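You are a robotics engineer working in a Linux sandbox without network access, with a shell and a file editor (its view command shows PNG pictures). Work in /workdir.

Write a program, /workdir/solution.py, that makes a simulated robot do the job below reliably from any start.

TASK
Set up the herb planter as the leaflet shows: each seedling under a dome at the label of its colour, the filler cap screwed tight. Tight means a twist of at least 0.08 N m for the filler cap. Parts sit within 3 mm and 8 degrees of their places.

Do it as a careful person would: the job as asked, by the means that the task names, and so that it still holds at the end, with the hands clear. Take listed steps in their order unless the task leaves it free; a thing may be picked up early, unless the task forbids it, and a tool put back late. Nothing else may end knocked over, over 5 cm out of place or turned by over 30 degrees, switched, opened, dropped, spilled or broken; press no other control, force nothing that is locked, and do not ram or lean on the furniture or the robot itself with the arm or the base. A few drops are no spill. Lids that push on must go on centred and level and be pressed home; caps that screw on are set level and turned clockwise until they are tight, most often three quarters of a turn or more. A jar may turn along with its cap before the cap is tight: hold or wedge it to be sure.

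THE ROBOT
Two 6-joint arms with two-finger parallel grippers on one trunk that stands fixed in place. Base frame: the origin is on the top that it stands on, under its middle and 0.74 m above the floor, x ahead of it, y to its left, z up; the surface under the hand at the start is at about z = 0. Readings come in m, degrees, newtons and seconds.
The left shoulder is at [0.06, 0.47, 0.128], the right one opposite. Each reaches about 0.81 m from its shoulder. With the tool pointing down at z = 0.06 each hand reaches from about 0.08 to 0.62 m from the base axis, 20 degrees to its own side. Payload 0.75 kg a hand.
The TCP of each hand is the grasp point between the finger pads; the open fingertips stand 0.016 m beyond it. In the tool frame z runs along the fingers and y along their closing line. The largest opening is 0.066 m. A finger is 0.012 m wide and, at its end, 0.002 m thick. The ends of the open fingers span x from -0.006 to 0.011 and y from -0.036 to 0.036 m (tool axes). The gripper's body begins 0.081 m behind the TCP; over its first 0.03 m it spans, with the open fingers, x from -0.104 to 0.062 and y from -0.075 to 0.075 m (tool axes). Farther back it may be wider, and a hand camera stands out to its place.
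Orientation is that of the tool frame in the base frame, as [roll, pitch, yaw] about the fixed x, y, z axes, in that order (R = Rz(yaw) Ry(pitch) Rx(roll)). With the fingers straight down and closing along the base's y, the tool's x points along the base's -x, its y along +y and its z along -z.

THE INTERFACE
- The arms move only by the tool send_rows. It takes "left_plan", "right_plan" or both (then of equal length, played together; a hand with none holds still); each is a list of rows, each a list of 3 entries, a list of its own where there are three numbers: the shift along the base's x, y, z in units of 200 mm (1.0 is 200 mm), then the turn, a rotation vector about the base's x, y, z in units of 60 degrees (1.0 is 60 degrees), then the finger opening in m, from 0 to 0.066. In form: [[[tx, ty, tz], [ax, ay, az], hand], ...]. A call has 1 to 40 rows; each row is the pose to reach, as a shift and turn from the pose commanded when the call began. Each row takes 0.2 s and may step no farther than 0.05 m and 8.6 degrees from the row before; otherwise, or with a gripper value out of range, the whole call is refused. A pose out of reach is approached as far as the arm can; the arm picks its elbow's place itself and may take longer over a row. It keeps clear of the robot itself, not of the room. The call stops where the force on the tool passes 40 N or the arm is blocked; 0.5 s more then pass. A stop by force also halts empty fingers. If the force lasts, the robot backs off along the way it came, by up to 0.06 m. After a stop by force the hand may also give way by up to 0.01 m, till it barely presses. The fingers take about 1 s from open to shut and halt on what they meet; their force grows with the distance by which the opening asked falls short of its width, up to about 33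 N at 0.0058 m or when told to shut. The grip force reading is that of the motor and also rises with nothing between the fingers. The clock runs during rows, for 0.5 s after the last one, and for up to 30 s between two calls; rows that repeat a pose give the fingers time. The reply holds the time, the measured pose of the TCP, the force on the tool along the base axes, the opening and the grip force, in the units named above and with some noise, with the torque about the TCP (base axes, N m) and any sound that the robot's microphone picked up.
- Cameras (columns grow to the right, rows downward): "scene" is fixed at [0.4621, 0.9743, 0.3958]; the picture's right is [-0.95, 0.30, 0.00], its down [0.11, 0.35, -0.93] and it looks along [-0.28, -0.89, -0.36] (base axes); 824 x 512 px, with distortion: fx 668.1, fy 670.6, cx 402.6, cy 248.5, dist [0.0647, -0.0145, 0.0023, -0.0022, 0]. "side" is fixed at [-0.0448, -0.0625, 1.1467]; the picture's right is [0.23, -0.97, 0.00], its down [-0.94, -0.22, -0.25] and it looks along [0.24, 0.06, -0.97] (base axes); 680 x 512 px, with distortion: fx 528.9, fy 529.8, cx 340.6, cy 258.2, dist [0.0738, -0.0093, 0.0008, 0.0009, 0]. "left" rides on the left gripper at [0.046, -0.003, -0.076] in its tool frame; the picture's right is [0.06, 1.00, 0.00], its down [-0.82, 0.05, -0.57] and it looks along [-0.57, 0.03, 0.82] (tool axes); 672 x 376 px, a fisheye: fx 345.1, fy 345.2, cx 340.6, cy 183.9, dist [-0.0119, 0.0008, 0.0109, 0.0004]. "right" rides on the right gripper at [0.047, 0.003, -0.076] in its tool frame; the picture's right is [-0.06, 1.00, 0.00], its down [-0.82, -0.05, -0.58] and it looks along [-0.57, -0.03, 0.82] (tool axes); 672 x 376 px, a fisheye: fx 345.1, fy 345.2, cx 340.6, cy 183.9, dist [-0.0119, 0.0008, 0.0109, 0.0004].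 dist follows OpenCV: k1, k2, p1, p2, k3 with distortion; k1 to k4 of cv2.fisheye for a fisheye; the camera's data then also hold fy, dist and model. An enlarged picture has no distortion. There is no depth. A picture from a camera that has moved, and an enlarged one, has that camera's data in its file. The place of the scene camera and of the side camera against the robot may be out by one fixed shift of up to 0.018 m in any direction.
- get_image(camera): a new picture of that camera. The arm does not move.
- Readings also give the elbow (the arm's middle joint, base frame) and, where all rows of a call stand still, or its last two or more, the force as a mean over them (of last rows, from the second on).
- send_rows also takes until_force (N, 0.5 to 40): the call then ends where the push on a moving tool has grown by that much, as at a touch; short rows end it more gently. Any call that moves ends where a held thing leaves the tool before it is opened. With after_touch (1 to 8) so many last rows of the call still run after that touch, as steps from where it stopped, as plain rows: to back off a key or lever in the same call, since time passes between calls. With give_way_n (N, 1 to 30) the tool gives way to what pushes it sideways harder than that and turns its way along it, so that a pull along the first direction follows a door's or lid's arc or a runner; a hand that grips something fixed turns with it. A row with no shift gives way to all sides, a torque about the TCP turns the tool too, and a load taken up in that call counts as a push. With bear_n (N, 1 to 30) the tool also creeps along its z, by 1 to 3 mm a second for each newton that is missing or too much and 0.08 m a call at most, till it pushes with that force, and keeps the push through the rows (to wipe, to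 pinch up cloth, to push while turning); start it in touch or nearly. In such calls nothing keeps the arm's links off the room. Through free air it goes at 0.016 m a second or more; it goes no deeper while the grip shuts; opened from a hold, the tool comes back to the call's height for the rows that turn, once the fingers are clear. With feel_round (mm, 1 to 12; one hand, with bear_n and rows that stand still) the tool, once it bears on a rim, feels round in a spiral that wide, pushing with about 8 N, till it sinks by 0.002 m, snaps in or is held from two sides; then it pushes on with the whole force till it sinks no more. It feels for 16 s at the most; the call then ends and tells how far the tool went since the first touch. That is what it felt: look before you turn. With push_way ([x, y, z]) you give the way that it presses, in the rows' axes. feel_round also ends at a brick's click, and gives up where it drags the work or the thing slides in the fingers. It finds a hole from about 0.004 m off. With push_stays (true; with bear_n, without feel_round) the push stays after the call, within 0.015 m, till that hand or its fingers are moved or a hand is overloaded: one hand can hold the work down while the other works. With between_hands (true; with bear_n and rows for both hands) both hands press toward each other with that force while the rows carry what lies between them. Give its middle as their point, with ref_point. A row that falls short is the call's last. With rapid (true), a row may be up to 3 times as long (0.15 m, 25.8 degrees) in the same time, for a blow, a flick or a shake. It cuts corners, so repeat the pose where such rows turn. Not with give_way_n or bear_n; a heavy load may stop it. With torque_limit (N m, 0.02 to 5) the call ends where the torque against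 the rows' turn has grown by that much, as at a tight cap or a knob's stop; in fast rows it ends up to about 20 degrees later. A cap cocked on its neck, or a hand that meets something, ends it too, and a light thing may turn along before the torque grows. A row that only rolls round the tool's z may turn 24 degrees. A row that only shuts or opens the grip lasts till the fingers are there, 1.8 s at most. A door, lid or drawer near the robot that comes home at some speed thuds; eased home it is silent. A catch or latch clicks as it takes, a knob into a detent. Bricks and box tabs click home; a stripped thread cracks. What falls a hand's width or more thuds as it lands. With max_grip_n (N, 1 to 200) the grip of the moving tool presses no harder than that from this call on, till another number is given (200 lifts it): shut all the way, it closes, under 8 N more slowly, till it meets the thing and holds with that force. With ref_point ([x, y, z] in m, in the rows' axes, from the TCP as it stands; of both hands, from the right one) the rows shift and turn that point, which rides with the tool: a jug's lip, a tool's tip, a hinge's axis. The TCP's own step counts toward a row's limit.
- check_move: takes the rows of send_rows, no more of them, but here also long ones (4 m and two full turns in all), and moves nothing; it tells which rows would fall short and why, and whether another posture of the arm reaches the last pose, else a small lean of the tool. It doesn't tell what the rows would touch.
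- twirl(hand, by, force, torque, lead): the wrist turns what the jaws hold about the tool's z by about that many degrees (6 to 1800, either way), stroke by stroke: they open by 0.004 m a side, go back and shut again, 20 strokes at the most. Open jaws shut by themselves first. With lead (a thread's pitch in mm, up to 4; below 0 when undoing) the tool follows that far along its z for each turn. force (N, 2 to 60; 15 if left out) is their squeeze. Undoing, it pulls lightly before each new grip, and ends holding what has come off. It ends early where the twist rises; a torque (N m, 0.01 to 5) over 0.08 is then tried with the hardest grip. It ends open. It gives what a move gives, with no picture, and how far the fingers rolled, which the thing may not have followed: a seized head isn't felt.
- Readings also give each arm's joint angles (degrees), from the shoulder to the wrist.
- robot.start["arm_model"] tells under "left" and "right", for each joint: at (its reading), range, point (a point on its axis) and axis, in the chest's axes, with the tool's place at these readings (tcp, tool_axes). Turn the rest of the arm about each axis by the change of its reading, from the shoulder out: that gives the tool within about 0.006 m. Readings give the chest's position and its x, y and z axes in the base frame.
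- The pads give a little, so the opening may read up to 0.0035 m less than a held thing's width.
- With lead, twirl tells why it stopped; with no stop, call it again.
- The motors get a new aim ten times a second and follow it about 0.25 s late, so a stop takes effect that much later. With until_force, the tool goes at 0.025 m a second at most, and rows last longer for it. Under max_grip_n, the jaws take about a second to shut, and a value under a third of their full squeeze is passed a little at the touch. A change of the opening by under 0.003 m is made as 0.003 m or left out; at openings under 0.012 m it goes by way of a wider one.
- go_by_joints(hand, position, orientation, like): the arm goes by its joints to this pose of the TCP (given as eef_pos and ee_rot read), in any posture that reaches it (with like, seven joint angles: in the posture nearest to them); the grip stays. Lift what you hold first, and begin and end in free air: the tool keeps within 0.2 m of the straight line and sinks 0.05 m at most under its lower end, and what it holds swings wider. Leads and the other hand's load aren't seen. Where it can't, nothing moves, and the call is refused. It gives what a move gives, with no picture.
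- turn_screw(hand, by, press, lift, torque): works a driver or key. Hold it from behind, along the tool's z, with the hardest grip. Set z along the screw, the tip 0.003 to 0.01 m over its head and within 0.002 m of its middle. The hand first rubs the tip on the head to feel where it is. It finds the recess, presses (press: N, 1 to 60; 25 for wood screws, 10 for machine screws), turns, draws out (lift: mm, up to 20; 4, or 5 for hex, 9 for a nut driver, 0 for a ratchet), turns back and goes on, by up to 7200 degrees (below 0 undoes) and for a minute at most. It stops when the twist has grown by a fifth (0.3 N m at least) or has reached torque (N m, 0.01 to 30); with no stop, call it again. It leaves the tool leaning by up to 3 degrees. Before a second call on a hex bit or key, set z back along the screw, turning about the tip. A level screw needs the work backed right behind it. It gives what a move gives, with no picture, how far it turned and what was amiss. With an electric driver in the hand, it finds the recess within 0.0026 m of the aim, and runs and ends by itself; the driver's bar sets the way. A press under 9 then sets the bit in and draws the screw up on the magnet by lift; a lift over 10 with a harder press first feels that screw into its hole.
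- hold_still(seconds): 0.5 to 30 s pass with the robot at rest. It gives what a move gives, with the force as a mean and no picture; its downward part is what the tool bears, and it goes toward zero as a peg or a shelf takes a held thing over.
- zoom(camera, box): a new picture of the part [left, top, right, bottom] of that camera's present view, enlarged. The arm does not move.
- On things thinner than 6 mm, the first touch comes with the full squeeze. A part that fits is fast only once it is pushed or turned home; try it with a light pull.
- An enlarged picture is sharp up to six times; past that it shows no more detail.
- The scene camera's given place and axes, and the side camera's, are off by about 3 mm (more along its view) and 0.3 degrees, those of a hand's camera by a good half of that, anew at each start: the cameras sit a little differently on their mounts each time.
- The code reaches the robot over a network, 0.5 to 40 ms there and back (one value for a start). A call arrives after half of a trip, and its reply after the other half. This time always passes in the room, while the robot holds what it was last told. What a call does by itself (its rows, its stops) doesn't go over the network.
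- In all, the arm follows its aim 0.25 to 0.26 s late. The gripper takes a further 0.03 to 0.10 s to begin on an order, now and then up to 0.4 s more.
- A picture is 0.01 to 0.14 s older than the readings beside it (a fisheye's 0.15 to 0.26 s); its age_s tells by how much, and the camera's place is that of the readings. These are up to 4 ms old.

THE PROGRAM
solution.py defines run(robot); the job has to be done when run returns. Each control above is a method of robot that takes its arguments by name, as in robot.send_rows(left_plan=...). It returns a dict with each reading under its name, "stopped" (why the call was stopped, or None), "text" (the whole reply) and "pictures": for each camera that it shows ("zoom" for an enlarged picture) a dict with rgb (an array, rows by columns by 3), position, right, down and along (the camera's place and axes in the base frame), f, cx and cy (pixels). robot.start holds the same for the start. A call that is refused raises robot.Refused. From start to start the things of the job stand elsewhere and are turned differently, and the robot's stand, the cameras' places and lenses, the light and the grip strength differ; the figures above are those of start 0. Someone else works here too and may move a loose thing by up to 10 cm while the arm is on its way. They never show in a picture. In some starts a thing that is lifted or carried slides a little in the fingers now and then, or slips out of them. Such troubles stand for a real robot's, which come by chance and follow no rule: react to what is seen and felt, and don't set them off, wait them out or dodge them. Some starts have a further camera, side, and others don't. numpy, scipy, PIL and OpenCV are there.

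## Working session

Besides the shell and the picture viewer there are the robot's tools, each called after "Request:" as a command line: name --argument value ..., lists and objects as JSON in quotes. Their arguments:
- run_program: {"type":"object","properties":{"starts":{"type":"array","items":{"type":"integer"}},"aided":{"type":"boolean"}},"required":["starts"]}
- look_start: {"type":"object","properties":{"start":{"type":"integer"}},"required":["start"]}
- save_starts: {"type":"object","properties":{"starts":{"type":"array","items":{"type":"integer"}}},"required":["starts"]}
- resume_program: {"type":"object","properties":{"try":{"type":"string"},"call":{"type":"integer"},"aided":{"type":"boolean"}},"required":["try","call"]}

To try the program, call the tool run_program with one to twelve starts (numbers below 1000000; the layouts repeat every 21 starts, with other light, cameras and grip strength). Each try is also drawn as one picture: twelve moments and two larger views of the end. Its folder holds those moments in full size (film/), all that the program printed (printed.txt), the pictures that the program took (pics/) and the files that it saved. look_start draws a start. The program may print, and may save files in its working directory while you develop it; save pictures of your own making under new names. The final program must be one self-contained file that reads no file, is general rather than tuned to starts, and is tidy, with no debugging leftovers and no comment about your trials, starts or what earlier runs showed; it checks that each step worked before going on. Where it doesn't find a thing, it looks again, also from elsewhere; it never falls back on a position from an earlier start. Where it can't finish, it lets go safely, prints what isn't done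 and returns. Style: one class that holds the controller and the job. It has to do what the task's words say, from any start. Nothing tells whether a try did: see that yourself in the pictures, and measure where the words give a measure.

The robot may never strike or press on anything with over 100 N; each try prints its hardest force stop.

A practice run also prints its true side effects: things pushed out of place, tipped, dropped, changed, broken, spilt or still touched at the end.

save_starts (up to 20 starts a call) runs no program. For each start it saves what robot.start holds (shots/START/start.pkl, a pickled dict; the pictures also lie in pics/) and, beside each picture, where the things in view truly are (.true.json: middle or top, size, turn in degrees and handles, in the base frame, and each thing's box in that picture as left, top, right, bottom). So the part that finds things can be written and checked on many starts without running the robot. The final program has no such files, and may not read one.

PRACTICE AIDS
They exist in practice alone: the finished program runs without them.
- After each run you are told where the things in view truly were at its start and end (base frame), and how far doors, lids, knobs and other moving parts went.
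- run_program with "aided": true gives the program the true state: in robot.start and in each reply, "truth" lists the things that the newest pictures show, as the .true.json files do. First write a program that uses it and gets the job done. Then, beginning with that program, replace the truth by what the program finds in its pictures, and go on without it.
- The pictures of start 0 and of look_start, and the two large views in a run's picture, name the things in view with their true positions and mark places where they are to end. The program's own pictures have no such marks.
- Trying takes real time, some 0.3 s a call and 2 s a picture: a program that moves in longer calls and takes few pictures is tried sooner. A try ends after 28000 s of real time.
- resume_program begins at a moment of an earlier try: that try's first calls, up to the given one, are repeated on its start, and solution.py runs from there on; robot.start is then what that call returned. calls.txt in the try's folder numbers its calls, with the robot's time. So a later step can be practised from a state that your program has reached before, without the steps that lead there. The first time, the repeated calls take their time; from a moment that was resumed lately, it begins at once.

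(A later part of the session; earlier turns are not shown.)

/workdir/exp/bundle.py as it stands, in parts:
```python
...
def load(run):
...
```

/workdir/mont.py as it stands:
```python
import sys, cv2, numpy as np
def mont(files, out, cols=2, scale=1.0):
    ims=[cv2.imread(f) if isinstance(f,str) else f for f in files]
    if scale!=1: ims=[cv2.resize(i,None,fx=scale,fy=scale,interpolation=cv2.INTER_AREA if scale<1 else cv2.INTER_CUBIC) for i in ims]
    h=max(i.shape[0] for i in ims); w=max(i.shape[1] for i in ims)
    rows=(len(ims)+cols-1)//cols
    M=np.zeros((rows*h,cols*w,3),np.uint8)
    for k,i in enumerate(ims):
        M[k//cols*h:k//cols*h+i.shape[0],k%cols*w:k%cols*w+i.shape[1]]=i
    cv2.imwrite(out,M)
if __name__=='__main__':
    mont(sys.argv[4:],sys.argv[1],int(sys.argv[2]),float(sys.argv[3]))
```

```bash
cd /workdir && cat src/c_vision.py src/d_arm.py
```

```text
# ------------------------------------------------------------------ seeing

TABLE_RGB = np.array([96.6, 110.0, 75.2])
COLOUR_TABLE = np.array(list(COLOURS.values()), np.float32)
MIRROR = COLOUR_ID["mirror"]


def table_gain(rgb):
    """The gain for each channel that gives the table its nominal colour, or None without enough table."""
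    pixels = cv2.blur(rgb, (5, 5))[::4, ::4].reshape(-1, 3).astype(float)
    red, blue = np.log((pixels[:, [0, 2]] + 2) / (pixels[:, [1]] + 2)).T
    table = (red < 0.02) & (red > -0.3) & (blue > -0.6) & (red + blue < -0.4) & (pixels[:, 1] > 45)
    return TABLE_RGB / np.median(pixels[table], axis=0) if table.mean() > 0.08 else None


def likeness(rgb, colour):
    """How well pixels match a colour (0 to 1); colour is an id, or ids that broadcast against them."""
    red, blue, red_spread, blue_spread, dark, bright = np.moveaxis(COLOUR_TABLE[colour], -1, 0)
    log, level = np.log(rgb + 4), np.maximum(np.maximum(rgb[..., 0], rgb[..., 1]), rgb[..., 2])
    grain = (2.5 / (level + 4)) ** 2
    d = ((log[..., 0] - log[..., 1] - red) ** 2 / (red_spread ** 2 + grain)
         + (log[..., 2] - log[..., 1] - blue) ** 2 / (blue_spread ** 2 + grain))
    not_darker = np.clip((level - dark) / (0.3 * dark + 1) + 0.5 + (dark == 0), 0, 1)
    not_brighter = np.clip((bright - level) / (0.4 * bright + 1) + 0.5 + 9 * (bright > 250), 0, 1)
    return not_darker * not_brighter / (1 + (d / 2) ** 2)


def colour_map(view, colour):
    if colour not in view["maps"]:
        view["maps"][colour] = likeness(cv2.GaussianBlur(view["rgb"], (0, 0), 0.8), colour).astype(np.float32)
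    return view["maps"][colour]


def sample(image, pixels):
    pixels = pixels.astype(np.float32)
    return cv2.remap(image, pixels[..., 0], pixels[..., 1], cv2.INTER_LINEAR, borderMode=cv2.BORDER_REPLICATE)


def entry(piece, eye, points, margin):
    """Where the lines from eye through points enter a solid (1 at the point itself, inf for a miss)."""
    normals, offsets = piece["planes"][:, :3], piece["planes"][:, 3]
    height = normals @ eye + offsets - margin
    rate = (points - eye) @ normals.T
    t = -height / np.where(np.abs(rate) < 1e-12, 1e-12, rate)
    enter, leave = np.where(rate < 0, t, 0).max(1), np.where(rate >= 0, t, np.inf).min(1)
    return np.where(enter < leave, enter, np.inf)


def contour(model, eye, focal):
    """The edge samples that face the eye: the sharp corner's points, the points that show, tangents, the colours
    on their left and right, and the length that each stands for (less where another edge is close)."""
    e = model["edges"]
    distance = np.linalg.norm(eye - e["P"], axis=1)
    seen_a, seen_b = [((eye - e["P"]) * e[normal]).sum(1) * e[width] * focal / distance ** 2
                      for normal, width in (("A", "width_a"), ("B", "width_b"))]
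    convex = (np.cross(e["A"], e["B"]) * e["D"]).sum(1) > -1e-6
    a_only, b_only = convex & (seen_a > 0.3) & (seen_b <= 0.3), convex & (seen_b > 0.3) & (seen_a <= 0.3)
    both = (seen_a > 1) & (seen_b > 1) & ((e["a"] != e["b"]) | e["crease"])
    left = np.where(b_only, e["b"], e["a"])
    keep = (a_only | b_only | both) & (left > 0)
    e = {key: values[keep] for key, values in e.items()}
    seen_a, seen_b, b_only, both, left = [values[keep] for values in (seen_a, seen_b, b_only, both, left)]
    narrowest = np.where(both, np.minimum(seen_a, seen_b), np.maximum(seen_a, seen_b))
    length = e["spacing"] * np.where((narrowest < 3) & (left != COLOUR_ID["black"]), 0.2, 1.0)
    length *= np.where(both & (e["rounding"] > 0), 0.4, 1.0)
    tangent = np.where(b_only[:, None], -e["D"], e["D"])
    bulge = np.where(both[:, None], unit(e["A"] + e["B"]), unit(np.cross(tangent, eye - e["P"])))
    corner = (e["A"] + e["B"]) / (1 + (e["A"] * e["B"]).sum(1, keepdims=True))
    out = [(e["P"], e["P"] + e["rounding"][:, None] * (bulge - corner), tangent, left,
            np.where(both | e["crease"] & (e["rounding"] == 0), e["b"], 0), length)]
    for flank in model["flanks"]:
        (r0, z0), (r1, z1) = flank["ends"]
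        slope, (x, y, z) = (r1 - r0) / (z1 - z0), eye - flank["at"]
        cosine = (r0 + slope * (z - z0)) / (np.hypot(x, y) + 1e-9)
        n = int(np.hypot(r1 - r0, z1 - z0) / flank["spacing"] + 0.63) + 1
        for side in (1, -1) if abs(cosine) < 0.97 else ():
            angle = np.arctan2(y, x) + side * np.arccos(cosine)
            ends = flank["at"] + np.outer([r0, r1], [np.cos(angle), np.sin(angle), 0]) + np.outer([z0, z1], UP)
            points = ends[0] + np.outer((np.arange(n) + 0.5) / n, ends[1] - ends[0])
            out.append((points, points, np.tile(side * unit(ends[1] - ends[0]), (n, 1)), np.full(n, flank["colour"]),
                        np.zeros(n, int), np.full(n, flank["spacing"])))
    return [np.concatenate(part) for part in zip(*out)]


def visible_edges(view, model, pose, others):
    """The model's edge samples that show in a view. pose and the others' poses are in the camera's axes."""
    eye, lens = inv(pose)[:3, 3], view["lens"]
    samples = contour(model, eye, lens["f"] / view["blur"])
    X = apply(pose, samples[1])
    uv = project(lens, X)
    keep = (X[:, 2] > 0.02) & (uv > 4).all(1) & (uv < np.array(view["rgb"].shape[1::-1]) - 5).all(1)
    corner, P, D, inner, outer, spacing, X, uv = [values[keep] for values in (*samples, X, uv)]
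    distance = np.linalg.norm(X, axis=1)
    beside = corner + unit(np.cross(D, eye - P)) * (distance * 2.0 / lens["f"])[:, None]
    keep = np.ones(len(P), bool)
    for piece in model["solids"]:
        if piece["hides_own"]:
            keep &= entry(piece, eye, corner, -0.5 * MM) > 1 - 2.5 * MM / distance
    behind, behind_colour = np.full(len(P), np.inf), np.zeros(len(P), int)
    for other, other_pose in [(model, pose)] + others:
        into = inv(other_pose) @ pose
        start, ends = apply(into, eye), apply(into, beside)
        sight = unit(ends - start)
        for piece in other["solids"]:
            to_piece = piece["middle"] - start
            miss = to_piece @ to_piece - np.maximum(sight @ to_piece, 0) ** 2
            near = np.flatnonzero(keep & (miss < (piece["radius"] + 3 * MM) ** 2))
            if not len(near) or (other is model and not piece["hides_own"]):
                continue
            t = entry(piece, start, ends[near], 0.0)
            closer = t < behind[near]
            behind[near[closer]], behind_colour[near[closer]] = t[closer], COLOUR_ID[piece["colour"]]
            if other_pose is not pose and piece["colour"] != "glass":
                keep[near] &= entry(piece, start, apply(into, P[near]), 1.0 * MM) > 1 - 4 * MM / distance[near]
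    keep &= (outer > 0) | (behind_colour != inner)
    along = (project(lens, apply(pose, P + D * 1e-4)) - uv) / 1e-4
    normal = unit(along)[:, ::-1] * [-1, 1]
    weight = np.minimum(np.linalg.norm(along, axis=1) * spacing / (4 * view["blur"]), 1.0)
    return dict(P=P[keep], normal=normal[keep], inner=inner[keep], outer=outer[keep], weight=weight[keep])


def linearise(lens, pose, P):
    """Pixels of a model's points and their change with a small motion of the model."""
    X = apply(pose, P)
    uv = project(lens, X)
    by_shift = np.stack([(project(lens, X + pose[:3, k] * 1e-5) - uv) / 1e-5 for k in range(3)], -1)
    return uv, np.concatenate([by_shift, np.cross(P[:, None, :], by_shift)], -1)


def outline_score(view, at, normal, inner, gap):
    """For each row of pixels in at, how well the edge samples there part their colours from the rest."""
    score = 0
    for colour in np.unique(inner):
        k = inner == colour
        image = view["rgb"] if colour == MIRROR else colour_map(view, colour)
        contrast = sample(image, at[:, k] - normal[k] * gap) - sample(image, at[:, k] + normal[k] * gap)
        score = score + (np.minimum(np.abs(contrast).sum(-1) / 40, 1) if colour == MIRROR else contrast).sum(1)
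    return score


def rough_fit(view, edges, pose, cov):
    """The motion within cov that best lays the edges on their colours, by a search that narrows."""
    rng = np.random.default_rng(0)
    outline = np.flatnonzero(edges["inner"] != edges["outer"])
    if len(outline) < 8:
        return np.zeros(6)
    pick = rng.choice(outline, 100, p=edges["weight"][outline] / edges["weight"][outline].sum())
    uv, J = linearise(view["lens"], pose, edges["P"][pick])
    values, axes = np.linalg.eigh(cov)
    root = axes * np.sqrt(np.maximum(values, 0))
    J = J @ root
    reach, size = np.sqrt((J ** 2).sum((1, 2)).mean()), np.sqrt(uv.var(0).sum())
    best, scale = np.zeros(6), 1.2
    while reach * scale > 1.5 * view["blur"]:
        draws = best + rng.standard_normal((int(np.clip(60 * reach * scale, 300, 1500)), 6)) * scale
        draws[0] = best
        at = uv + (draws @ J.reshape(-1, 6).T).reshape(len(draws), -1, 2)
        gap = np.clip(reach * scale / 4, 1.5, max(1.5, size / 5))
        score = outline_score(view, at, edges["normal"][pick], edges["inner"][pick], gap) - 0.5 * (draws ** 2).sum(1)
        best, scale = draws[score.argmax()], scale * 0.55
    return root @ best


def match_edges(view, edges, uv, reach):
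    """For each sample, the offset along its normal of the best edge of its colours, and that edge's quality."""
    offsets = np.arange(-np.ceil(reach) - 3, np.ceil(reach) + 3.1, 0.5)
    normal = edges["normal"]
    at = uv[:, None] + normal[:, None] * offsets[None, :, None]
    along = (normal[:, ::-1] * [1, -1])[:, None]
    rgb = (sample(view["rgb"], at) + sample(view["rgb"], at + along) + sample(view["rgb"], at - along)) / 3
    inner, outer = likeness(rgb, edges["inner"][:, None]), likeness(rgb, edges["outer"][:, None])
    change = np.linalg.norm(rgb[:, 4:] - rgb[:, :-4], axis=-1)[:, 3:-3]
    gate = np.maximum(inner[:, :-10] - inner[:, 10:], 0)
    gate *= np.where(edges["outer"][:, None] > 0, outer[:, 10:], 1)
    darker = 1 - rgb[:, 10:].sum(-1) / (rgb[:, :-10].sum(-1) + 1)
    gate = np.where((edges["outer"] == edges["inner"])[:, None], inner[:, :-10] * np.clip(4 * darker, 0, 1), gate)
    gate = np.where((edges["inner"] == MIRROR)[:, None], 1.0, gate)
    offsets = offsets[5:-5]
    peak = np.zeros_like(change, bool)
    peak[:, 1:-1] = (change[:, 1:-1] >= change[:, :-2]) & (change[:, 1:-1] > change[:, 2:])
    quality = peak * np.minimum(change / 18, 1) * np.minimum(gate * 2, 1)
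    k = np.clip((quality * change ** 0.3 * np.exp(-0.5 * (offsets / reach) ** 2)).argmax(1), 1, len(offsets) - 2)
    n = np.arange(len(k))
    before, top, after = change[n, k - 1], change[n, k], change[n, k + 1]
    fine = np.clip(0.25 * (after - before) / np.maximum(2 * top - before - after, 1e-6), -0.5, 0.5)
    return offsets[k] + fine, quality[n, k]


def fit(view, model, pose, cov, others=()):
    """Fits a model, expected at pose within cov, to a view. Returns the fitted motion, the picture's
    information about it (matrix and vector), the share of its edges that were found and their length."""
    others, d = list(others), np.zeros(6)
    edges = visible_edges(view, model, pose, others)
    if edges["weight"].sum() < 4:
        return None
    d = rough_fit(view, edges, pose, cov)
    prior = np.linalg.inv(cov + spread(0.01, 0.01))
    blur = view["blur"]
    for reach in (6 * blur, 3 * blur, 1.8 * blur):
        edges = visible_edges(view, model, pose @ step(d), others)
        if edges["weight"].sum() < 4:
            return None
        uv, J = linearise(view["lens"], pose @ step(d), edges["P"])
        offset, quality = match_edges(view, edges, uv, reach)
        J = np.einsum("ni,nij->nj", edges["normal"], J)
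        target = offset + J @ d
        for width in np.array([0.8, 0.6, 0.45, 0.4, 0.4]) * reach:
            w = edges["weight"] * quality / (1 + ((target - J @ d) / width) ** 2) ** 2 / (0.5 * blur) ** 2
            info, vector = (J.T * w) @ J, (J.T * w) @ target
            d = np.linalg.solve(info + prior, vector)
    found = edges["weight"] * (quality > 0.25) * (np.abs(target - J @ d) < 1.2 * blur)
    return dict(d=d, info=info, vector=vector, share=found.sum() / edges["weight"].sum(), length=found.sum(),
                edges=edges, residual=target - J @ d, quality=quality)


# ------------------------------------------------------------------ the arms

HANDS = ("left", "right")
OTHER = dict(zip(HANDS, HANDS[::-1]))
SIDE = dict(left=1, right=-1)
UPPER_ARM, FOREARM, HAND_LENGTH, ELBOW_SET = 0.30594, 0.3, 0.1998, 11.31 * DEG
FLANGE = frame([HAND_LENGTH, 0, 0], [[0, 0, 1], [0, 1, 0], [-1, 0, 0]])
JOINT_LOW = np.array([-150, -95, 27, -100, 14, -169]) * DEG
JOINT_HIGH = np.array([150, 66, 168, 100, 121, 169]) * DEG
WIDE_OPEN = 0.066
SIGHT = 20 * DEG  # from the fingers' direction to the middle of what the hand's camera sees past them


def joint(axis, angle, ahead=0.0):
    """Frames that stand ahead along x and are turned about one axis."""
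    T = np.tile(frame([ahead, 0, 0]), np.shape(angle) + (1, 1))
    i, j = (axis + 1) % 3, (axis + 2) % 3
    T[..., i, i] = T[..., j, j] = np.cos(angle)
    T[..., j, i], T[..., i, j] = np.sin(angle), -np.sin(angle)
    return T


def links(q):
    """The frames after each joint and that of the tool, from the shoulder, for one posture or an array."""
    q = np.moveaxis(q, -1, 0)
    frames = [joint(2, q[0])]
    for turn in (joint(1, q[1] + ELBOW_SET - np.pi / 2), joint(1, q[2] - ELBOW_SET, UPPER_ARM), joint(0, q[3], FOREARM),
                 joint(1, q[4]), joint(0, q[5]), FLANGE):
        frames.append(frames[-1] @ turn)
    return frames


def forward(q):
    """The tool's frame, and its motion (in its own axes) for each joint's turn."""
    *frames, T = links(q)
    axes = np.array([F[:3, k] for F, k in zip(frames, (2, 1, 1, 0, 1, 0))])
    arms = T[:3, 3] - np.array(frames)[:, :3, 3]
    return T, np.hstack([np.cross(axes, arms) @ T[:3, :3], axes @ T[:3, :3]]).T


def inverse(T):
    """The joint angles, elbow up, for one tool frame or an array; out of reach the elbow is straight."""
    x, y, z = np.moveaxis(T[..., :3, 3] - HAND_LENGTH * T[..., :3, 2], -1, 0)
    waist, r = np.arctan2(y, x), np.hypot(x, y)
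    bend = np.arccos(np.clip((r * r + z * z - UPPER_ARM ** 2 - FOREARM ** 2) / (2 * UPPER_ARM * FOREARM), -1, 1))
    upper = np.arctan2(r, z) - np.arctan2(FOREARM * np.sin(bend), UPPER_ARM + FOREARM * np.cos(bend))
    forearm = (joint(2, waist) @ joint(1, upper + bend - np.pi / 2))[..., :3, :3]
    M = np.swapaxes(forearm, -1, -2) @ T[..., :3, :3] @ FLANGE[:3, :3].T
    return np.stack([waist, upper - ELBOW_SET, bend + ELBOW_SET, np.arctan2(M[..., 1, 0], -M[..., 2, 0]),
                     np.arccos(np.clip(M[..., 0, 0], -1, 1)), np.arctan2(M[..., 0, 1], M[..., 0, 2])], -1)


def strain(q):
    """A cost that grows as a joint nears the end of its range, and is infinite past it."""
    room = np.minimum(q - JOINT_LOW, JOINT_HIGH - q) / (np.array([10, 10, 22, 20, 10, 12]) * DEG)
    return np.where(room > 0, np.maximum(1 - room, 0) ** 2, np.inf).sum(-1)


def leverage(q):
    """Each joint's load from the weight of the hand, as a lever in units of 0.3 m."""
    T, J = forward(q)
    return T[2, :3] @ (J[:3] + np.cross(J[3:].T, [0, 0, -0.13]).T) / 0.3


def raised(q, height, radius):
    """The posture with the hand turned as in q, its wrist at least that high and at most that far out."""
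    T = links(q)[-1]
    wrist = T[:3, 3] - HAND_LENGTH * T[:3, 2]
    z, r = max(wrist[2], height), np.hypot(*wrist[:2])
    radius = min(r, radius, np.sqrt(max(0.58 ** 2 - z * z, 0.04)))
    return np.clip(inverse(moved(T, np.r_[wrist[:2] * radius / r, z] - wrist)), JOINT_LOW, JOINT_HIGH)


def finger_frames(opening):
    return [(finger, frame([0, side * opening / 2, 0])) for finger, side in zip(FINGERS, (1, -1))]


def hand_points(opening):
    return np.vstack([PALM["points"]] + [apply(T, finger["points"]) for finger, T in finger_frames(opening)])


def carried(frames, points):
    """Points that ride on each of an array of frames."""
    return np.swapaxes(frames[..., :3, :3] @ points.T + frames[..., :3, 3:], -1, -2)


def clearance(points, obstacles, enough=0.04):
    """For each row of points, the least distance to the obstacles (shape, frame) and the walls, up to enough."""
    flat = points.reshape(-1, 3)
    distance = np.minimum(np.minimum(flat[:, 1] + 0.71, 0.74 - flat[:, 0]), enough)
    low, high = flat.min(0) - enough, flat.max(0) + enough
    for model, T in obstacles:
        extent = apply(T, model["points"])
        lowest, highest = extent.min(0), extent.max(0)
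        if (lowest > high).any() or (highest < low).any():
            continue
        near = np.flatnonzero(flat[:, 2] < highest[2] + enough)
        near = near[((flat[near] > lowest - enough) & (flat[near] < highest + enough)).all(1)]
        local = apply(inv(T), flat[near])
        for piece in model["solids"] if len(near) else ():
            height = (local @ piece["planes"][:, :3].T + piece["planes"][:, 3]).max(1)
            distance[near] = np.minimum(distance[near], height)
    return distance.reshape(points.shape[:-1]).min(-1)


def read_frame(reading, hand):
    return frame(reading[hand + "_eef_pos"],
                 Rotation.from_euler("xyz", reading[hand + "_ee_rot"], degrees=True).as_matrix())
```

```bash
cd /workdir && cat exp/vtest.py exp/parts1.py && cat solution.py
```

```text
import sys,pickle; sys.path.insert(0,'/workdir/exp'); sys.path.insert(0,'/workdir')
import json,os
PAR=json.load(open('/workdir/exp/par.json')) if os.path.exists('/workdir/exp/par.json') else {}
def V(k,d): return PAR.setdefault(k,d)
exec(''.join(open(f'/workdir/src/{f}.py').read() for f in ('a_geom','b_parts','c_vision')))
from mont import mont
np.set_printoptions(precision=2,suppress=True,linewidth=200,floatmode='fixed',sign=' ')
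def mkview(p,gain=None):
    g=table_gain(p['rgb']); g=gain if g is None else g
    return dict(rgb=(p['rgb']*g).astype(np.float32),lens={k:v for k,v in p.items() if k!='rgb'},maps={},blur=1.0,gain=g)
def rT(d,h): return frame(d[h+'_eef_pos'],Rotation.from_euler('xyz',d[h+'_ee_rot'],degrees=True).as_matrix())
def tT(t): return frame([t['centre'][0],t['centre'][1],t['foot_top_z'][0]],yaw=t['yaw']*DEG)
def draw(im,view,pose,r,s=1):
    uv=project(view['lens'],apply(pose,r['edges']['P']))
    for u,q,e in zip(uv,r['quality'],r['residual']):
        c=(0,255,0) if q>.25 and abs(e)<1.2 else (0,0,255) if q>.25 else (255,0,255)
        cv2.circle(im,tuple(int(x) for x in np.round(((u+.5)*s-.5)*8)),6,c,-1,shift=3)
def bgr(view,s=1): return cv2.resize(np.clip(view['rgb'][...,::-1]*1.2,0,255).astype(np.uint8),None,fx=s,fy=s,interpolation=cv2.INTER_CUBIC)
def fingers(cam,tool,g): return [(F,inv(cam)@tool@frame([0,s*g/2,0])) for F,s in zip(FINGERS,(1,-1))]
exec(open('/workdir/exp/vtest.py').read())
import time
KIND={'planter tank':'tank','planter deck':'deck','level float':'float','planting cup':'cup','basil seedling':'green','shiso seedling':'purple','chive seedling':'yellow','seedling dome':'dome','lamp post':'post','lamp hood':'hood','filler cap':'cap','post holder':'stand','seedling holder':'tray'}
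def truthT(t):
    T=tT(t)
    if t['name']=='lamp hood': T=T@frame([0,.0295,0])
    return T
if __name__=='__main__':
  run=sys.argv[1]; want=sys.argv[2].split(','); L=pickle.load(open(run+'/log.pkl','rb'))
  things=[(KIND[t['name']],truthT(t)) for t in L[0]['truth'] if t['name'] in KIND]
  gain=np.ones(3); ims=[]; 
  for i,d in enumerate(L):
    if 'left_eef_pos' in d: last=d
    if not d['pictures'] or i==0 or 'zoom' in d['tag']: continue
    n=KIND[d['tag']]; h=list(d['pictures'])[0]
    v=mkview(d['pictures'][h],gain); gain=v['gain']
    if n not in want: continue
    cam=camera_frame(v['lens']); tool=rT(last,h); fg=fingers(cam,tool,.066)
    k=[j for j,t in enumerate(things) if t[0]==n][0]; W=things[k][1]
    t0=time.time(); pose=inv(cam)@W
    for C in (spread(6,3),spread(2,.7)):
        A=adjoint(inv(pose)); oth=[(SHAPES[a],pose@inv(W)@T) for j,(a,T) in enumerate(things) if j!=k]
        r=fit(v,SHAPES[n],pose,A@C@A.T,fg+oth); pose=pose@step(r['d'])
    im=bgr(v); draw(im,v,pose,r); print(n,h,'%.2f %d'%(r['share'],r['length']),'%.2fs'%(time.time()-t0),end=' | ')
    z=L[i+1]['pictures']['zoom']; vz=dict(rgb=(z['rgb']*gain).astype(np.float32),lens={k:v for k,v in z.items() if k!='rgb'},maps={},blur=1.5)
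    camz=camera_frame(vz['lens']); X=inv(camz)@cam; pz=X@pose; A=adjoint(inv(pz))
    rz=fit(vz,SHAPES[n],pz,A@spread(2,.7)@A.T,[(a,X@b) for a,b in fg+oth]); p2=pz@step(rz['d'])
    print('%.2f %d'%(rz['share'],rz['length']),rz['d'][:3]/MM,rz['d'][3:]/DEG, 'camz %.1f'%((W@inv(pose))[2,3]*1e3-cam[2,3]*1e3),z['f'])
    imz=bgr(vz); draw(imz,vz,p2,rz); ims.append(imz)
  mont(ims,'tmp/a.png',3,float(sys.argv[3]) if len(sys.argv)>3 else 1.0)
import numpy as np, cv2, pickle, time
from scipy.spatial.transform import Rotation as Rot
np.set_printoptions(precision=4,suppress=True,linewidth=200)
def down(yaw,lean=0.0):
    return Rot.from_euler('z',yaw,degrees=True).as_matrix()@Rot.from_euler('y',-lean,degrees=True).as_matrix()@np.diag([-1.,1,-1])
class B:
    def __init__(s,robot):
        s.r=robot; s.last=robot.start; s.log=[]; s.n=0
        s.cmd={h:s.pose(h) for h in('left','right')}; s.grip={'left':.066,'right':.066}
        s.truth=robot.start.get('truth')
        s.keep('start',robot.start)
    def keep(s,tag,r):
        d={k:v for k,v in r.items() if k!='pictures'}
        d['pictures']={c:dict(p) for c,p in r.get('pictures',{}).items()}
        d['tag']=tag; d['cmd']=dict(s.cmd); d['q']={h:s.last[h+'_joint angles'] for h in ('left','right')}
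        s.log.append(d)
    def save(s): pickle.dump(s.log,open('log.pkl','wb'))
    def pose(s,h):
        return np.array(s.last[h+'_eef_pos']),Rot.from_euler('xyz',s.last[h+'_ee_rot'],degrees=True).as_matrix()
    def go(s,h,p,R,grip=None,step=.04,hold=1,tag='go',**kw):
        p0,R0=s.cmd[h]; p=np.array(p,float)
        if grip is not None: s.grip[h]=grip
        d=p-p0; w=Rot.from_matrix(R@R0.T).as_rotvec(degrees=True)
        n=int(max(1,np.ceil(np.linalg.norm(d)/step),np.ceil(np.linalg.norm(w)/8)))
        rows=[[list(d*k/n/.2),list(w*k/n/60),s.grip[h]] for k in range(1,n+1)]
        rows+=[rows[-1]]*hold
        t=time.time()
        r=s.r.send_rows(**{h+'_plan':rows},**kw); s.last=r; s.cmd[h]=(p,R); s.keep(tag,r)
        q,Q=s.pose(h)
        print(tag,h,'t',r['t'],'err mm',((q-p)*1000).round(1),'deg',Rot.from_matrix(Q@R.T).as_rotvec(degrees=True).round(1),'F',r[h+'_contact_force'],r['stopped'],list(r['pictures']),'real %.1f'%(time.time()-t))
        return r
    def pic(s,c,tag='pic'):
        t=time.time(); r=s.r.get_image(camera=c); s.keep(tag,r); print('pic',c,'real %.1f'%(time.time()-t)); return r
    def zoom(s,c,box,tag='zoom'):
        r=s.r.zoom(camera=c,box=[int(b) for b in box]); s.keep(tag,r); return r
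def proj(p,X):
    X=np.atleast_2d(X)-p['position']; c=X@np.array([p['right'],p['down'],p['along']]).T
    fx=p['f']; fy=p.get('fy',fx); m=p.get('model')
    if m=='fisheye':
        r=np.hypot(c[:,0],c[:,1])+1e-12; th=np.arctan2(r,c[:,2]); k=p['dist']
        s=th*(1+k[0]*th**2+k[1]*th**4+k[2]*th**6+k[3]*th**8)/r; x=c[:,0]*s; y=c[:,1]*s
    else:
        x=c[:,0]/c[:,2]; y=c[:,1]/c[:,2]
        if m=='radial':
            k1,k2,p1,p2,k3=p['dist']; r2=x*x+y*y; s=1+k1*r2+k2*r2*r2+k3*r2**3
            x,y=x*s+2*p1*x*y+p2*(r2+2*x*x),y*s+p1*(r2+2*y*y)+2*p2*x*y
    return np.stack([fx*x+p['cx'],fy*y+p['cy']],1)
import numpy as np
from scipy.spatial.transform import Rotation as Rot
IDX=[0,1,3,4,5,6]
def rod(w):
    a=np.linalg.norm(w)
    if a<1e-12: return np.eye(3)
    k=w/a; K=np.array([[0,-k[2],k[1]],[k[2],0,-k[0]],[-k[1],k[0],0]])
    return np.eye(3)+np.sin(a)*K+(1-np.cos(a))*K@K
class Kin:
    def __init__(s,m,chest=(0,0,.128)):
        s.at=np.radians(m['at'])[IDX]; s.pt=np.array(m['point'])[IDX]+chest; s.ax=np.array(m['axis'])[IDX]; s.ax/=np.linalg.norm(s.ax,axis=1)[:,None]
        s.tcp=np.array(m['tcp'])+chest; s.R=Rot.from_matrix(np.array(m['tool_axes']).T).as_matrix()
    def fk(s,q):
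        R=np.eye(3); t=np.zeros(3); A=[];P=[]
        for a,p,d in zip(s.ax,s.pt,q-s.at):
            A.append(R@a); P.append(R@p+t); Q=rod(a*d); t=t+R@(p-Q@p); R=R@Q
        p=R@s.tcp+t; A=np.array(A); P=np.array(P)
        return p,R@s.R,np.vstack([np.cross(A,p-P).T,A.T])
    def ik(s,p,R,q):
        q=q.copy()
        for _ in range(30):
            p1,R1,J=s.fk(q); e=np.r_[p-p1,Rot.from_matrix(R@R1.T).as_rotvec()]
            q+=np.linalg.solve(J.T@J+1e-8*np.eye(6),J.T@e)
            if np.abs(e).max()<1e-7: break
        return q
def rpose(d,h): return np.array(d[h+'_eef_pos']),Rot.from_euler('xyz',d[h+'_ee_rot'],degrees=True).as_matrix()
import builtins
def run(robot):
    global print
    print=lambda *a,**k:None
    b=B(robot); rng=np.random.default_rng(1)
    b.go('right',[.3,-.5,.28],down(0)); b.go('left',[.3,.45,.28],down(0))
    seen={}
    for t in b.truth:
        n=t['name']
        if 'holder' in n or n in seen: continue
        seen[n]=1; c=np.array(t['centre']); a=np.radians(t['yaw']); Rz=rod(np.array([0,0,a]))
        pts=[c]
        if 'deck' in n: pts=[c+Rz@np.array(o) for o in ([-.11,.02,0],[0,.02,0],[.11,.02,0])]
        if 'tank' in n: pts=[c+Rz@np.array([.12,.035,0])]
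        if 'post' in n: pts=[c+[0,0,.04]]
        for c in pts:
            h='left' if c[1]>0 else 'right'; s=1 if h=='left' else -1; K=Kin(robot.start['arm_model'][h]); k=0; y0=rng.uniform(0,360)
            for tries in range(400):
                yaw=y0+k*120+rng.uniform(-1,1)*min(180,20+tries*2); yaw=(yaw+180)%360-180; lean=rng.uniform(-15,25); z=.21 if 'post' in n else .13 if 'tank' not in n else .15
                R=down(yaw,lean); cam=R@np.array([.046,0,-.076]); look=R@np.array([-.36,0,.93]); P=c-look/abs(look[2])*(z+cam[2]-c[2])-cam
                if P[0]>.5 or P[0]<.1 or P[1]<-.55 or np.hypot(P[0]-.06,P[1]-.47*s)<.2 or (P[0]>.42 and abs(yaw)<60 and abs(P[1])<.3): continue
                pp=[u for u in b.truth if u['name']=='lamp post'][0]['centre']
                if 'post' not in n and np.hypot(P[0]-pp[0],P[1]-pp[1])<.11: continue
                q=K.ik(P,R,np.radians(b.last[h+'_joint angles'])[IDX]); d=np.degrees(q)
                if np.linalg.norm(K.fk(q)[0]-P)>1e-4 or not(35<d[2]<150) or abs(d[5])>160 or not 25<d[4]<118: continue
                q0=np.radians(b.last[h+'_joint angles'])[IDX]; p0,R0=b.cmd[h]
                b.go(h,[p0[0],p0[1],max(p0[2],.2)],R0,hold=0)
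                pm,Rm,_=K.fk((q+q0)/2); b.go(h,[pm[0],pm[1],.21],Rm,hold=0); b.go(h,[P[0],P[1],max(P[2],.2)],R,hold=0)
                b.go(h,P,R,hold=2); r=b.pic(h,tag=n); u,v=proj(r['pictures'][h],c)[0]
                w=130; b.zoom(h,[max(0,u-w),max(0,v-w*.6),u+w,max(0,v-w*.6)+1.2*w],tag=n+' zoom'); k+=1
                if k==3: break
            p0,R0=b.cmd[h]; b.go(h,[p0[0],p0[1],max(p0[2],.2)],R0,hold=0)
            q0=np.radians(b.last[h+'_joint angles'])[IDX]; q=K.ik(np.array([.3,.45*s,.28]),down(0),np.radians(robot.start[h+'_joint angles'])[IDX]); pm,Rm,_=K.fk((q+q0)/2); b.go(h,[pm[0],pm[1],.25],Rm,hold=0)
            b.go(h,[.3,.45*s,.28],down(0),hold=0)
    b.save()
```

View /workdir/start0/pics/000_scene.png

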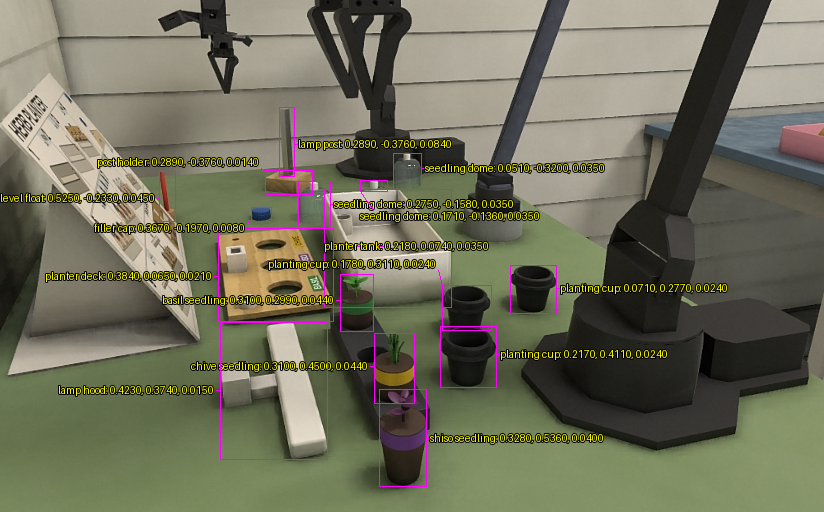

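View /workdir/start0/pics/000_side.png

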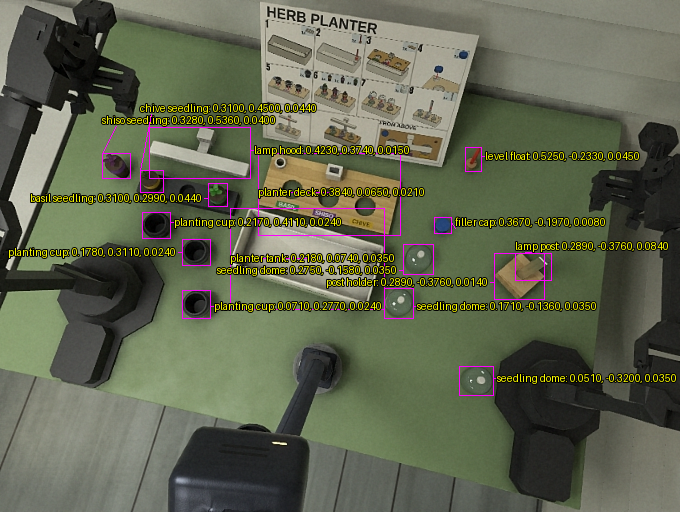

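```bash
cd /workdir && cat exp/bundle.py && ls runs runs/007_start0 shots/0 shots/0/pics && python3 -c "
import json
for t in json.load(open('shots/0/pics/000_scene.true.json')): print(t)" | head -40
```

```text
exec(open('/workdir/exp/parts1.py').read().split("if __name__")[0]); exec(open('/workdir/src/d_arm.py').read())
from scipy.spatial import cKDTree
SRC=open('/workdir/src/b_parts.py').read()
def shapes():
    g=dict(globals()); exec(SRC,g); S=g['SHAPES']; S['deck']=g['deck_shape'](HERBS); return S
def build(kind):
    global STEM_HOLE,NECK,SOCKET
    STEM_HOLE,NECK,SOCKET=(PAR['stem_x'],PAR['stem_y']),(PAR['neck_x'],PAR['neck_y']),(0,PAR['socket_y'])
    return deck_shape(HERBS) if kind=='deck' else seedling_shape(kind) if kind in HERBS else globals()[kind+'_shape']()
def load(run):
    L=pickle.load(open(run+'/log.pkl','rb')); things=[[KIND[t['name']],truthT(t)] for t in L[0]['truth'] if t['name'] in KIND]
    sd=[T for k,T in things if k in HERBS and T[2,3]>.002]
    stations=[]; gain=np.ones(3); M={h:inv(rT(L[0],h))@camera_frame(L[0]['pictures'][h]) for h in HANDS}
    for i,d in enumerate(L):
        if 'left_eef_pos' in d: last=d
        if not d['pictures'] or i==0 or d['tag']=='finger': continue
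        c=list(d['pictures'])[0]; p=d['pictures'][c]
        if c!='zoom':
            h=c; g=table_gain(p['rgb']); gain=gain if g is None else g; T=rT(last,h); q=inverse(h,T)
            stations.append(dict(h=h,q=q,lev=leverage(h,q),views=[],play=np.zeros(6),last=last,tag=d['tag']))
        stations[-1]['views'].append(dict(raw=p['rgb'],gain=gain,lens={k:v for k,v in p.items() if k!='rgb'},blur=1.5 if c=='zoom' else 1.0,E=inv(M[h])@inv(T)@camera_frame(p)))
    return dict(things=things,stations=stations,M=M,x=np.zeros(48),truth=[T.copy() for k,T in things],run=run)
def mk(v): return dict(rgb=(v['raw']*v['gain']).astype(np.float32),lens=v['lens'],maps={},blur=v['blur'])
def camera(R,s):
    y=R['x'][24*(s['h']=='right'):][:24]; T,J=forward(s['h'],s['q']+y[:6]+y[12:18]*s['lev']); B=frame(SHOULDER[s['h']]); T=B@step(y[18:])@inv(B)@T@step(s['play']); return T,T@R['M'][s['h']]@step(y[6:12]),J
def others(R,k,cam,T,S): return fingers(cam,T,.066)+[(S[a],inv(cam)@W) for j,(a,W) in enumerate(R['things']) if j!=k and np.linalg.norm(W[:3,3]-R['things'][k][1][:3,3])<.3]
ARM=np.r_[np.array([1.5,1.5,1.5,4,4,4])*DEG,[2*MM]*3,[.25*DEG]*3,np.array([.01,.3,.3,.3,.3,.01])*DEG,np.array([6,2.5,2])*MM,np.array([.15,.3,.01])*DEG]
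PLAY=np.r_[[.3*MM]*3,[.06*DEG]*3]
def armH(R,s,T,cam,J,W):
    H=np.zeros((6,48)); o=24*(s['h']=='right'); H[:,o+18:o+24]=-adjoint(inv(W)@frame(SHOULDER[s['h']])); G=-adjoint(inv(W)@T); H[:,o:o+6]=G@J; H[:,o+12:o+18]=G@J*s['lev']; H[:,o+6:o+12]=-adjoint(inv(W)@cam); return H,G
def near(R,cam,v):
    out=[]
    for k,(a,W) in enumerate(R['things']):
        c=apply(inv(cam@v['E'])@W,SHAPES[a]['middle']); d=np.linalg.norm(c)
        if d<.4 and np.arccos(c[2]/d)<(.45 if v['blur']>1 else 1.0)+SHAPES[a]['radius']/d: out.append((a not in('deck','tank'),d,k))
    return [k for _,_,k in sorted(out)]
def init(R,S):
    P=np.diag(np.r_[ARM,ARM,PLAY]**2)
    for s in R['stations']:
        P[48:]=0; P[:,48:]=0; P[48:,48:]=np.diag(PLAY**2)*2; v=s['views'][0]; view=mk(v)
        T,cam,J=camera(R,s)
        for k in near(R,cam,v):
            a,W=R['things'][k]
            if a in('post','hood'): continue
            T,cam,J=camera(R,s); H=np.hstack(armH(R,s,T,cam,J,W)); C=H@P@H.T; c=cam@v['E']
            r=fit(view,S[a],inv(c)@W,C+spread([.5,.5,.2],[.1,.1,.4]),others(R,k,c,T,S))
            if r is None or r['share']<.6 or r['length']<25: continue
            I=r['info']*.1; Sg=spread([.7,.7,.7],.4); B=np.linalg.inv(np.eye(6)+I@Sg); I,vec=B@I,B@r['vector']*.1
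            K=P@H.T@np.linalg.inv(np.eye(6)+I@C); dx=K@vec; P=P-K@I@H@P; R['x']+=dx[:48]; s['play']+=dx[48:]
def sweep(runs,free,reach,S,show=None):
    names=list(free); n=len(names); pert={}
    for j,k in enumerate(names):
        PAR[k]+=1e-3
        for a in free[k]: pert.setdefault(a,[]).append((j,build(a)))
        PAR[k]-=1e-3
    At=np.zeros((n,n)); bt=np.zeros(n); back=[]; stat={}
    for R in runs:
        nt=len(R['things']); N=n+48+3*nt+6*len(R['stations']); A=np.zeros((N,N)); b=np.zeros(N)
        def prior(i,val,sig): A[i,i]+=1/sig**2; b[i]-=val/sig**2
        prior(n+np.arange(48),R['x'],np.r_[ARM,ARM])
        for k,(a,W) in enumerate(R['things']): prior(n+48+3*k+np.arange(3),motion(R['truth'][k],W)[[0,1,5]],np.r_[.35*MM,.35*MM,.35*DEG])
        for si,s in enumerate(R['stations']):
            o=n+48+3*nt+6*si; prior(o+np.arange(6),s['play'],PLAY); T,cam,J=camera(R,s)
            for v in s['views']:
                view=mk(v); c=cam@v['E']; im=None
                for k in near(R,cam,v):
                    a,W=R['things'][k]; pose=inv(c)@W; e=visible_edges(view,S[a],pose,others(R,k,c,T,S))
                    if e['weight'].sum()<5: continue
                    uv,Jp=linearise(view['lens'],pose,e['P']); off,ql=match_edges(view,e,uv,reach*v['blur']); Jn=np.einsum('ni,nij->nj',e['normal'],Jp)
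                    w=e['weight']*ql/(1+(off/(.45*reach*v['blur']))**2)**2/(.5*v['blur'])**2*.15
                    H,G=armH(R,s,T,cam,J,W); cols=[n+np.arange(48),n+48+3*k+np.arange(3),o+np.arange(6)]; Js=[Jn@H,Jn[:,[0,1,5]],Jn@G]
                    if a in pert:
                        eye=inv(pose)[:3,3]; f=view['lens']['f']/v['blur']; P0=contour(S[a],eye,f)[1]; idx=cKDTree(P0).query(e['P'])[1]
                        for j,Sp in pert[a]:
                            P1=contour(Sp,eye,f)[1]
                            if len(P1)==len(P0): cols.append([j]); Js.append((Jn[:,:3]*(P1-P0)[idx]).sum(1,keepdims=True)/1e-3)
                    cols=np.concatenate(cols); Js=np.hstack(Js); A[np.ix_(cols,cols)]+=(Js.T*w)@Js; b[cols]+=(Js.T*w)@off
                    good=(ql>.25)&(abs(off)<1.2*v['blur']); stat.setdefault(a,[]).append(((e['weight']*good).sum(),e['weight'].sum(),(e['weight']*good*off**2).sum()/v['blur']**2))
                    if show is not None and v['blur']>1 and KIND.get(s['tag']) in show[0]:
                        if im is None: im=bgr(view); show[1].append(im)
                        draw(im,view,pose,dict(edges=e,quality=ql,residual=off/v['blur']))
        X=np.linalg.solve(A[n:,n:],np.c_[b[n:],A[n:,:n]]); At+=A[:n,:n]-A[:n,n:]@X[:,1:]; bt+=b[:n]-A[:n,n:]@X[:,0]; back.append(X)
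    At+=np.eye(n)/1.5**2; dp=np.linalg.solve(At,bt); sd=np.sqrt(np.diag(np.linalg.inv(At)))
    for R,X in zip(runs,back):
        dx=X[:,0]-X[:,1:]@dp; R['x']+=dx[:48]; nt=len(R['things'])
        for k,t in enumerate(R['things']): d=dx[48+3*k:]; t[1]=t[1]@step(np.r_[d[0],d[1],0,0,0,d[2]])
        for si,s in enumerate(R['stations']): s['play']+=dx[48+3*nt+6*si:][:6]
    for k,d in zip(names,dp): PAR[k]+=d
    print('reach',reach,' '.join('%s %.2f/%.2f'%(a,np.sum(v,0)[0]/np.sum(v,0)[1],np.sqrt(np.sum(v,0)[2]/np.sum(v,0)[0])) for a,v in stat.items()))
    return dict(zip(names,sd))
def params(kinds,skip=()):
    free={}
    for a in kinds:
        used=[]; global V; V0=V
        def V(k,d): used.append(k); return V0(k,d)
        build(a); V=V0
        if a=='deck': used+=['stem_x','stem_y','neck_x','neck_y','socket_y']
        for k in used:
            if k not in skip and a not in free.setdefault(k,[]): free[k].append(a)
    return free
if __name__=='__main__':
    S=shapes(); runs=[]
    for run in sys.argv[1:]:
        t0=time.time(); R=load(run); init(R,S); runs.append(R); print(run,time.time()-t0); print(R['x'][:6]/DEG,R['x'][6:9]/MM,R['x'][18:24]/DEG,R['x'][24:27]/MM)
    pickle.dump(runs,open('/workdir/tmp/runs.pkl','wb'))
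runs:
002_start0
003_start0
004_start5
005_start0
006_start0
006_start12
006_start8
007_start0
007_start16

runs/007_start0:
calls.txt
film
film.png
log.pkl
pics
printed.txt
solution.py

shots/0:
pics
start.pkl

shots/0/pics:
000_left.json
000_left.png
000_left.true.json
000_right.json
000_right.png
000_right.true.json
000_scene.json
000_scene.png
000_scene.true.json
000_side.json
000_side.png
000_side.true.json
time_s
things
```

```bash
cd /workdir && python3 mont.py tmp/a.png 2 1.0 shots/0/pics/000_left.png shots/3/pics/000_right.png shots/5/pics/000_left.png shots/8/pics/000_right.png && python3 -c "
import json,pickle
d=json.load(open('shots/0/pics/000_scene.true.json'))
for t in d['things'][:6]: print(t)
s=pickle.load(open('shots/0/start.pkl','rb'))
print(s.keys()); print({k:v for k,v in s['pictures']['left'].items() if k!='rgb'})
"; cat runs/007_start0/calls.txt | head -12; ls runs/007_start0/pics | head
```

```text
{'name': 'planter tank', 'centre': [0.218, 0.074, 0.035], 'size': [0.3, 0.13, 0.07], 'yaw': -94.0, 'tilt': 0, 'foot_top_z': [0.0, 0.07], 'box': [324, 189, 451, 307]}
{'name': 'level float', 'centre': [0.525, -0.233, 0.045], 'size': [0.024, 0.024, 0.089], 'yaw': 39.0, 'tilt': 0, 'foot_top_z': [0.0, 0.089], 'box': [159, 171, 175, 221]}
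{'name': 'planter deck', 'centre': [0.384, 0.065, 0.021], 'size': [0.3, 0.13, 0.042], 'yaw': -91.0, 'tilt': 0, 'foot_top_z': [0.0, 0.042], 'box': [218, 228, 333, 321]}
{'name': 'planting cup', 'centre': [0.071, 0.277, 0.024], 'size': [0.058, 0.058, 0.048], 'yaw': -131.0, 'tilt': 0, 'foot_top_z': [0.0, 0.048], 'box': [510, 265, 556, 313]}
{'name': 'basil seedling', 'centre': [0.31, 0.299, 0.044], 'size': [0.038, 0.038, 0.079], 'yaw': -90.0, 'tilt': 0, 'foot_top_z': [0.004, 0.083], 'box': [340, 274, 373, 331]}
{'name': 'seedling dome', 'centre': [0.275, -0.158, 0.035], 'size': [0.058, 0.058, 0.069], 'yaw': -106.0, 'tilt': 0, 'foot_top_z': [0.0, 0.069], 'box': [298, 181, 330, 225]}
dict_keys(['stopped', 'text', 't', 'left_eef_pos', 'left_ee_rot', 'left_contact_force', 'left_ft_torque', 'left_grip_width', 'left_grasp_force', 'left_joint angles', 'left_elbow', 'right_eef_pos', 'right_ee_rot', 'right_contact_force', 'right_ft_torque', 'right_grip_width', 'right_grasp_force', 'right_joint angles', 'right_elbow', 'chest position', 'chest axes', 'pictures', 'arm_model'])
{'position': array([0.2882, 0.4302, 0.3886]), 'right': array([-0.0582,  0.9984,  0.0026]), 'down': array([0.8226, 0.0464, 0.5668]), 'along': array([ 0.5657,  0.035 , -0.8239]), 'f': 345.1, 'cx': 340.6, 'cy': 183.9, 'fy': 345.2, 'dist': array([-0.0119,  0.0008,  0.0109,  0.0004]), 'model': 'fisheye', 'age_s': 0.229}
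1 1.7 s send_rows
2 2.8 s send_rows
3 3.5 s send_rows
4 6.5 s send_rows
5 9.4 s send_rows
6 10.7 s send_rows
7 10.7 s get_image
8 10.7 s zoom
9 11.9 s send_rows
10 14.4 s send_rows
11 17.0 s send_rows
12 18.3 s send_rows
000_left.json
000_left.png
000_right.json
000_right.png
000_scene.json
000_scene.png
000_side.json
000_side.png
008_right.json
008_right.png
```

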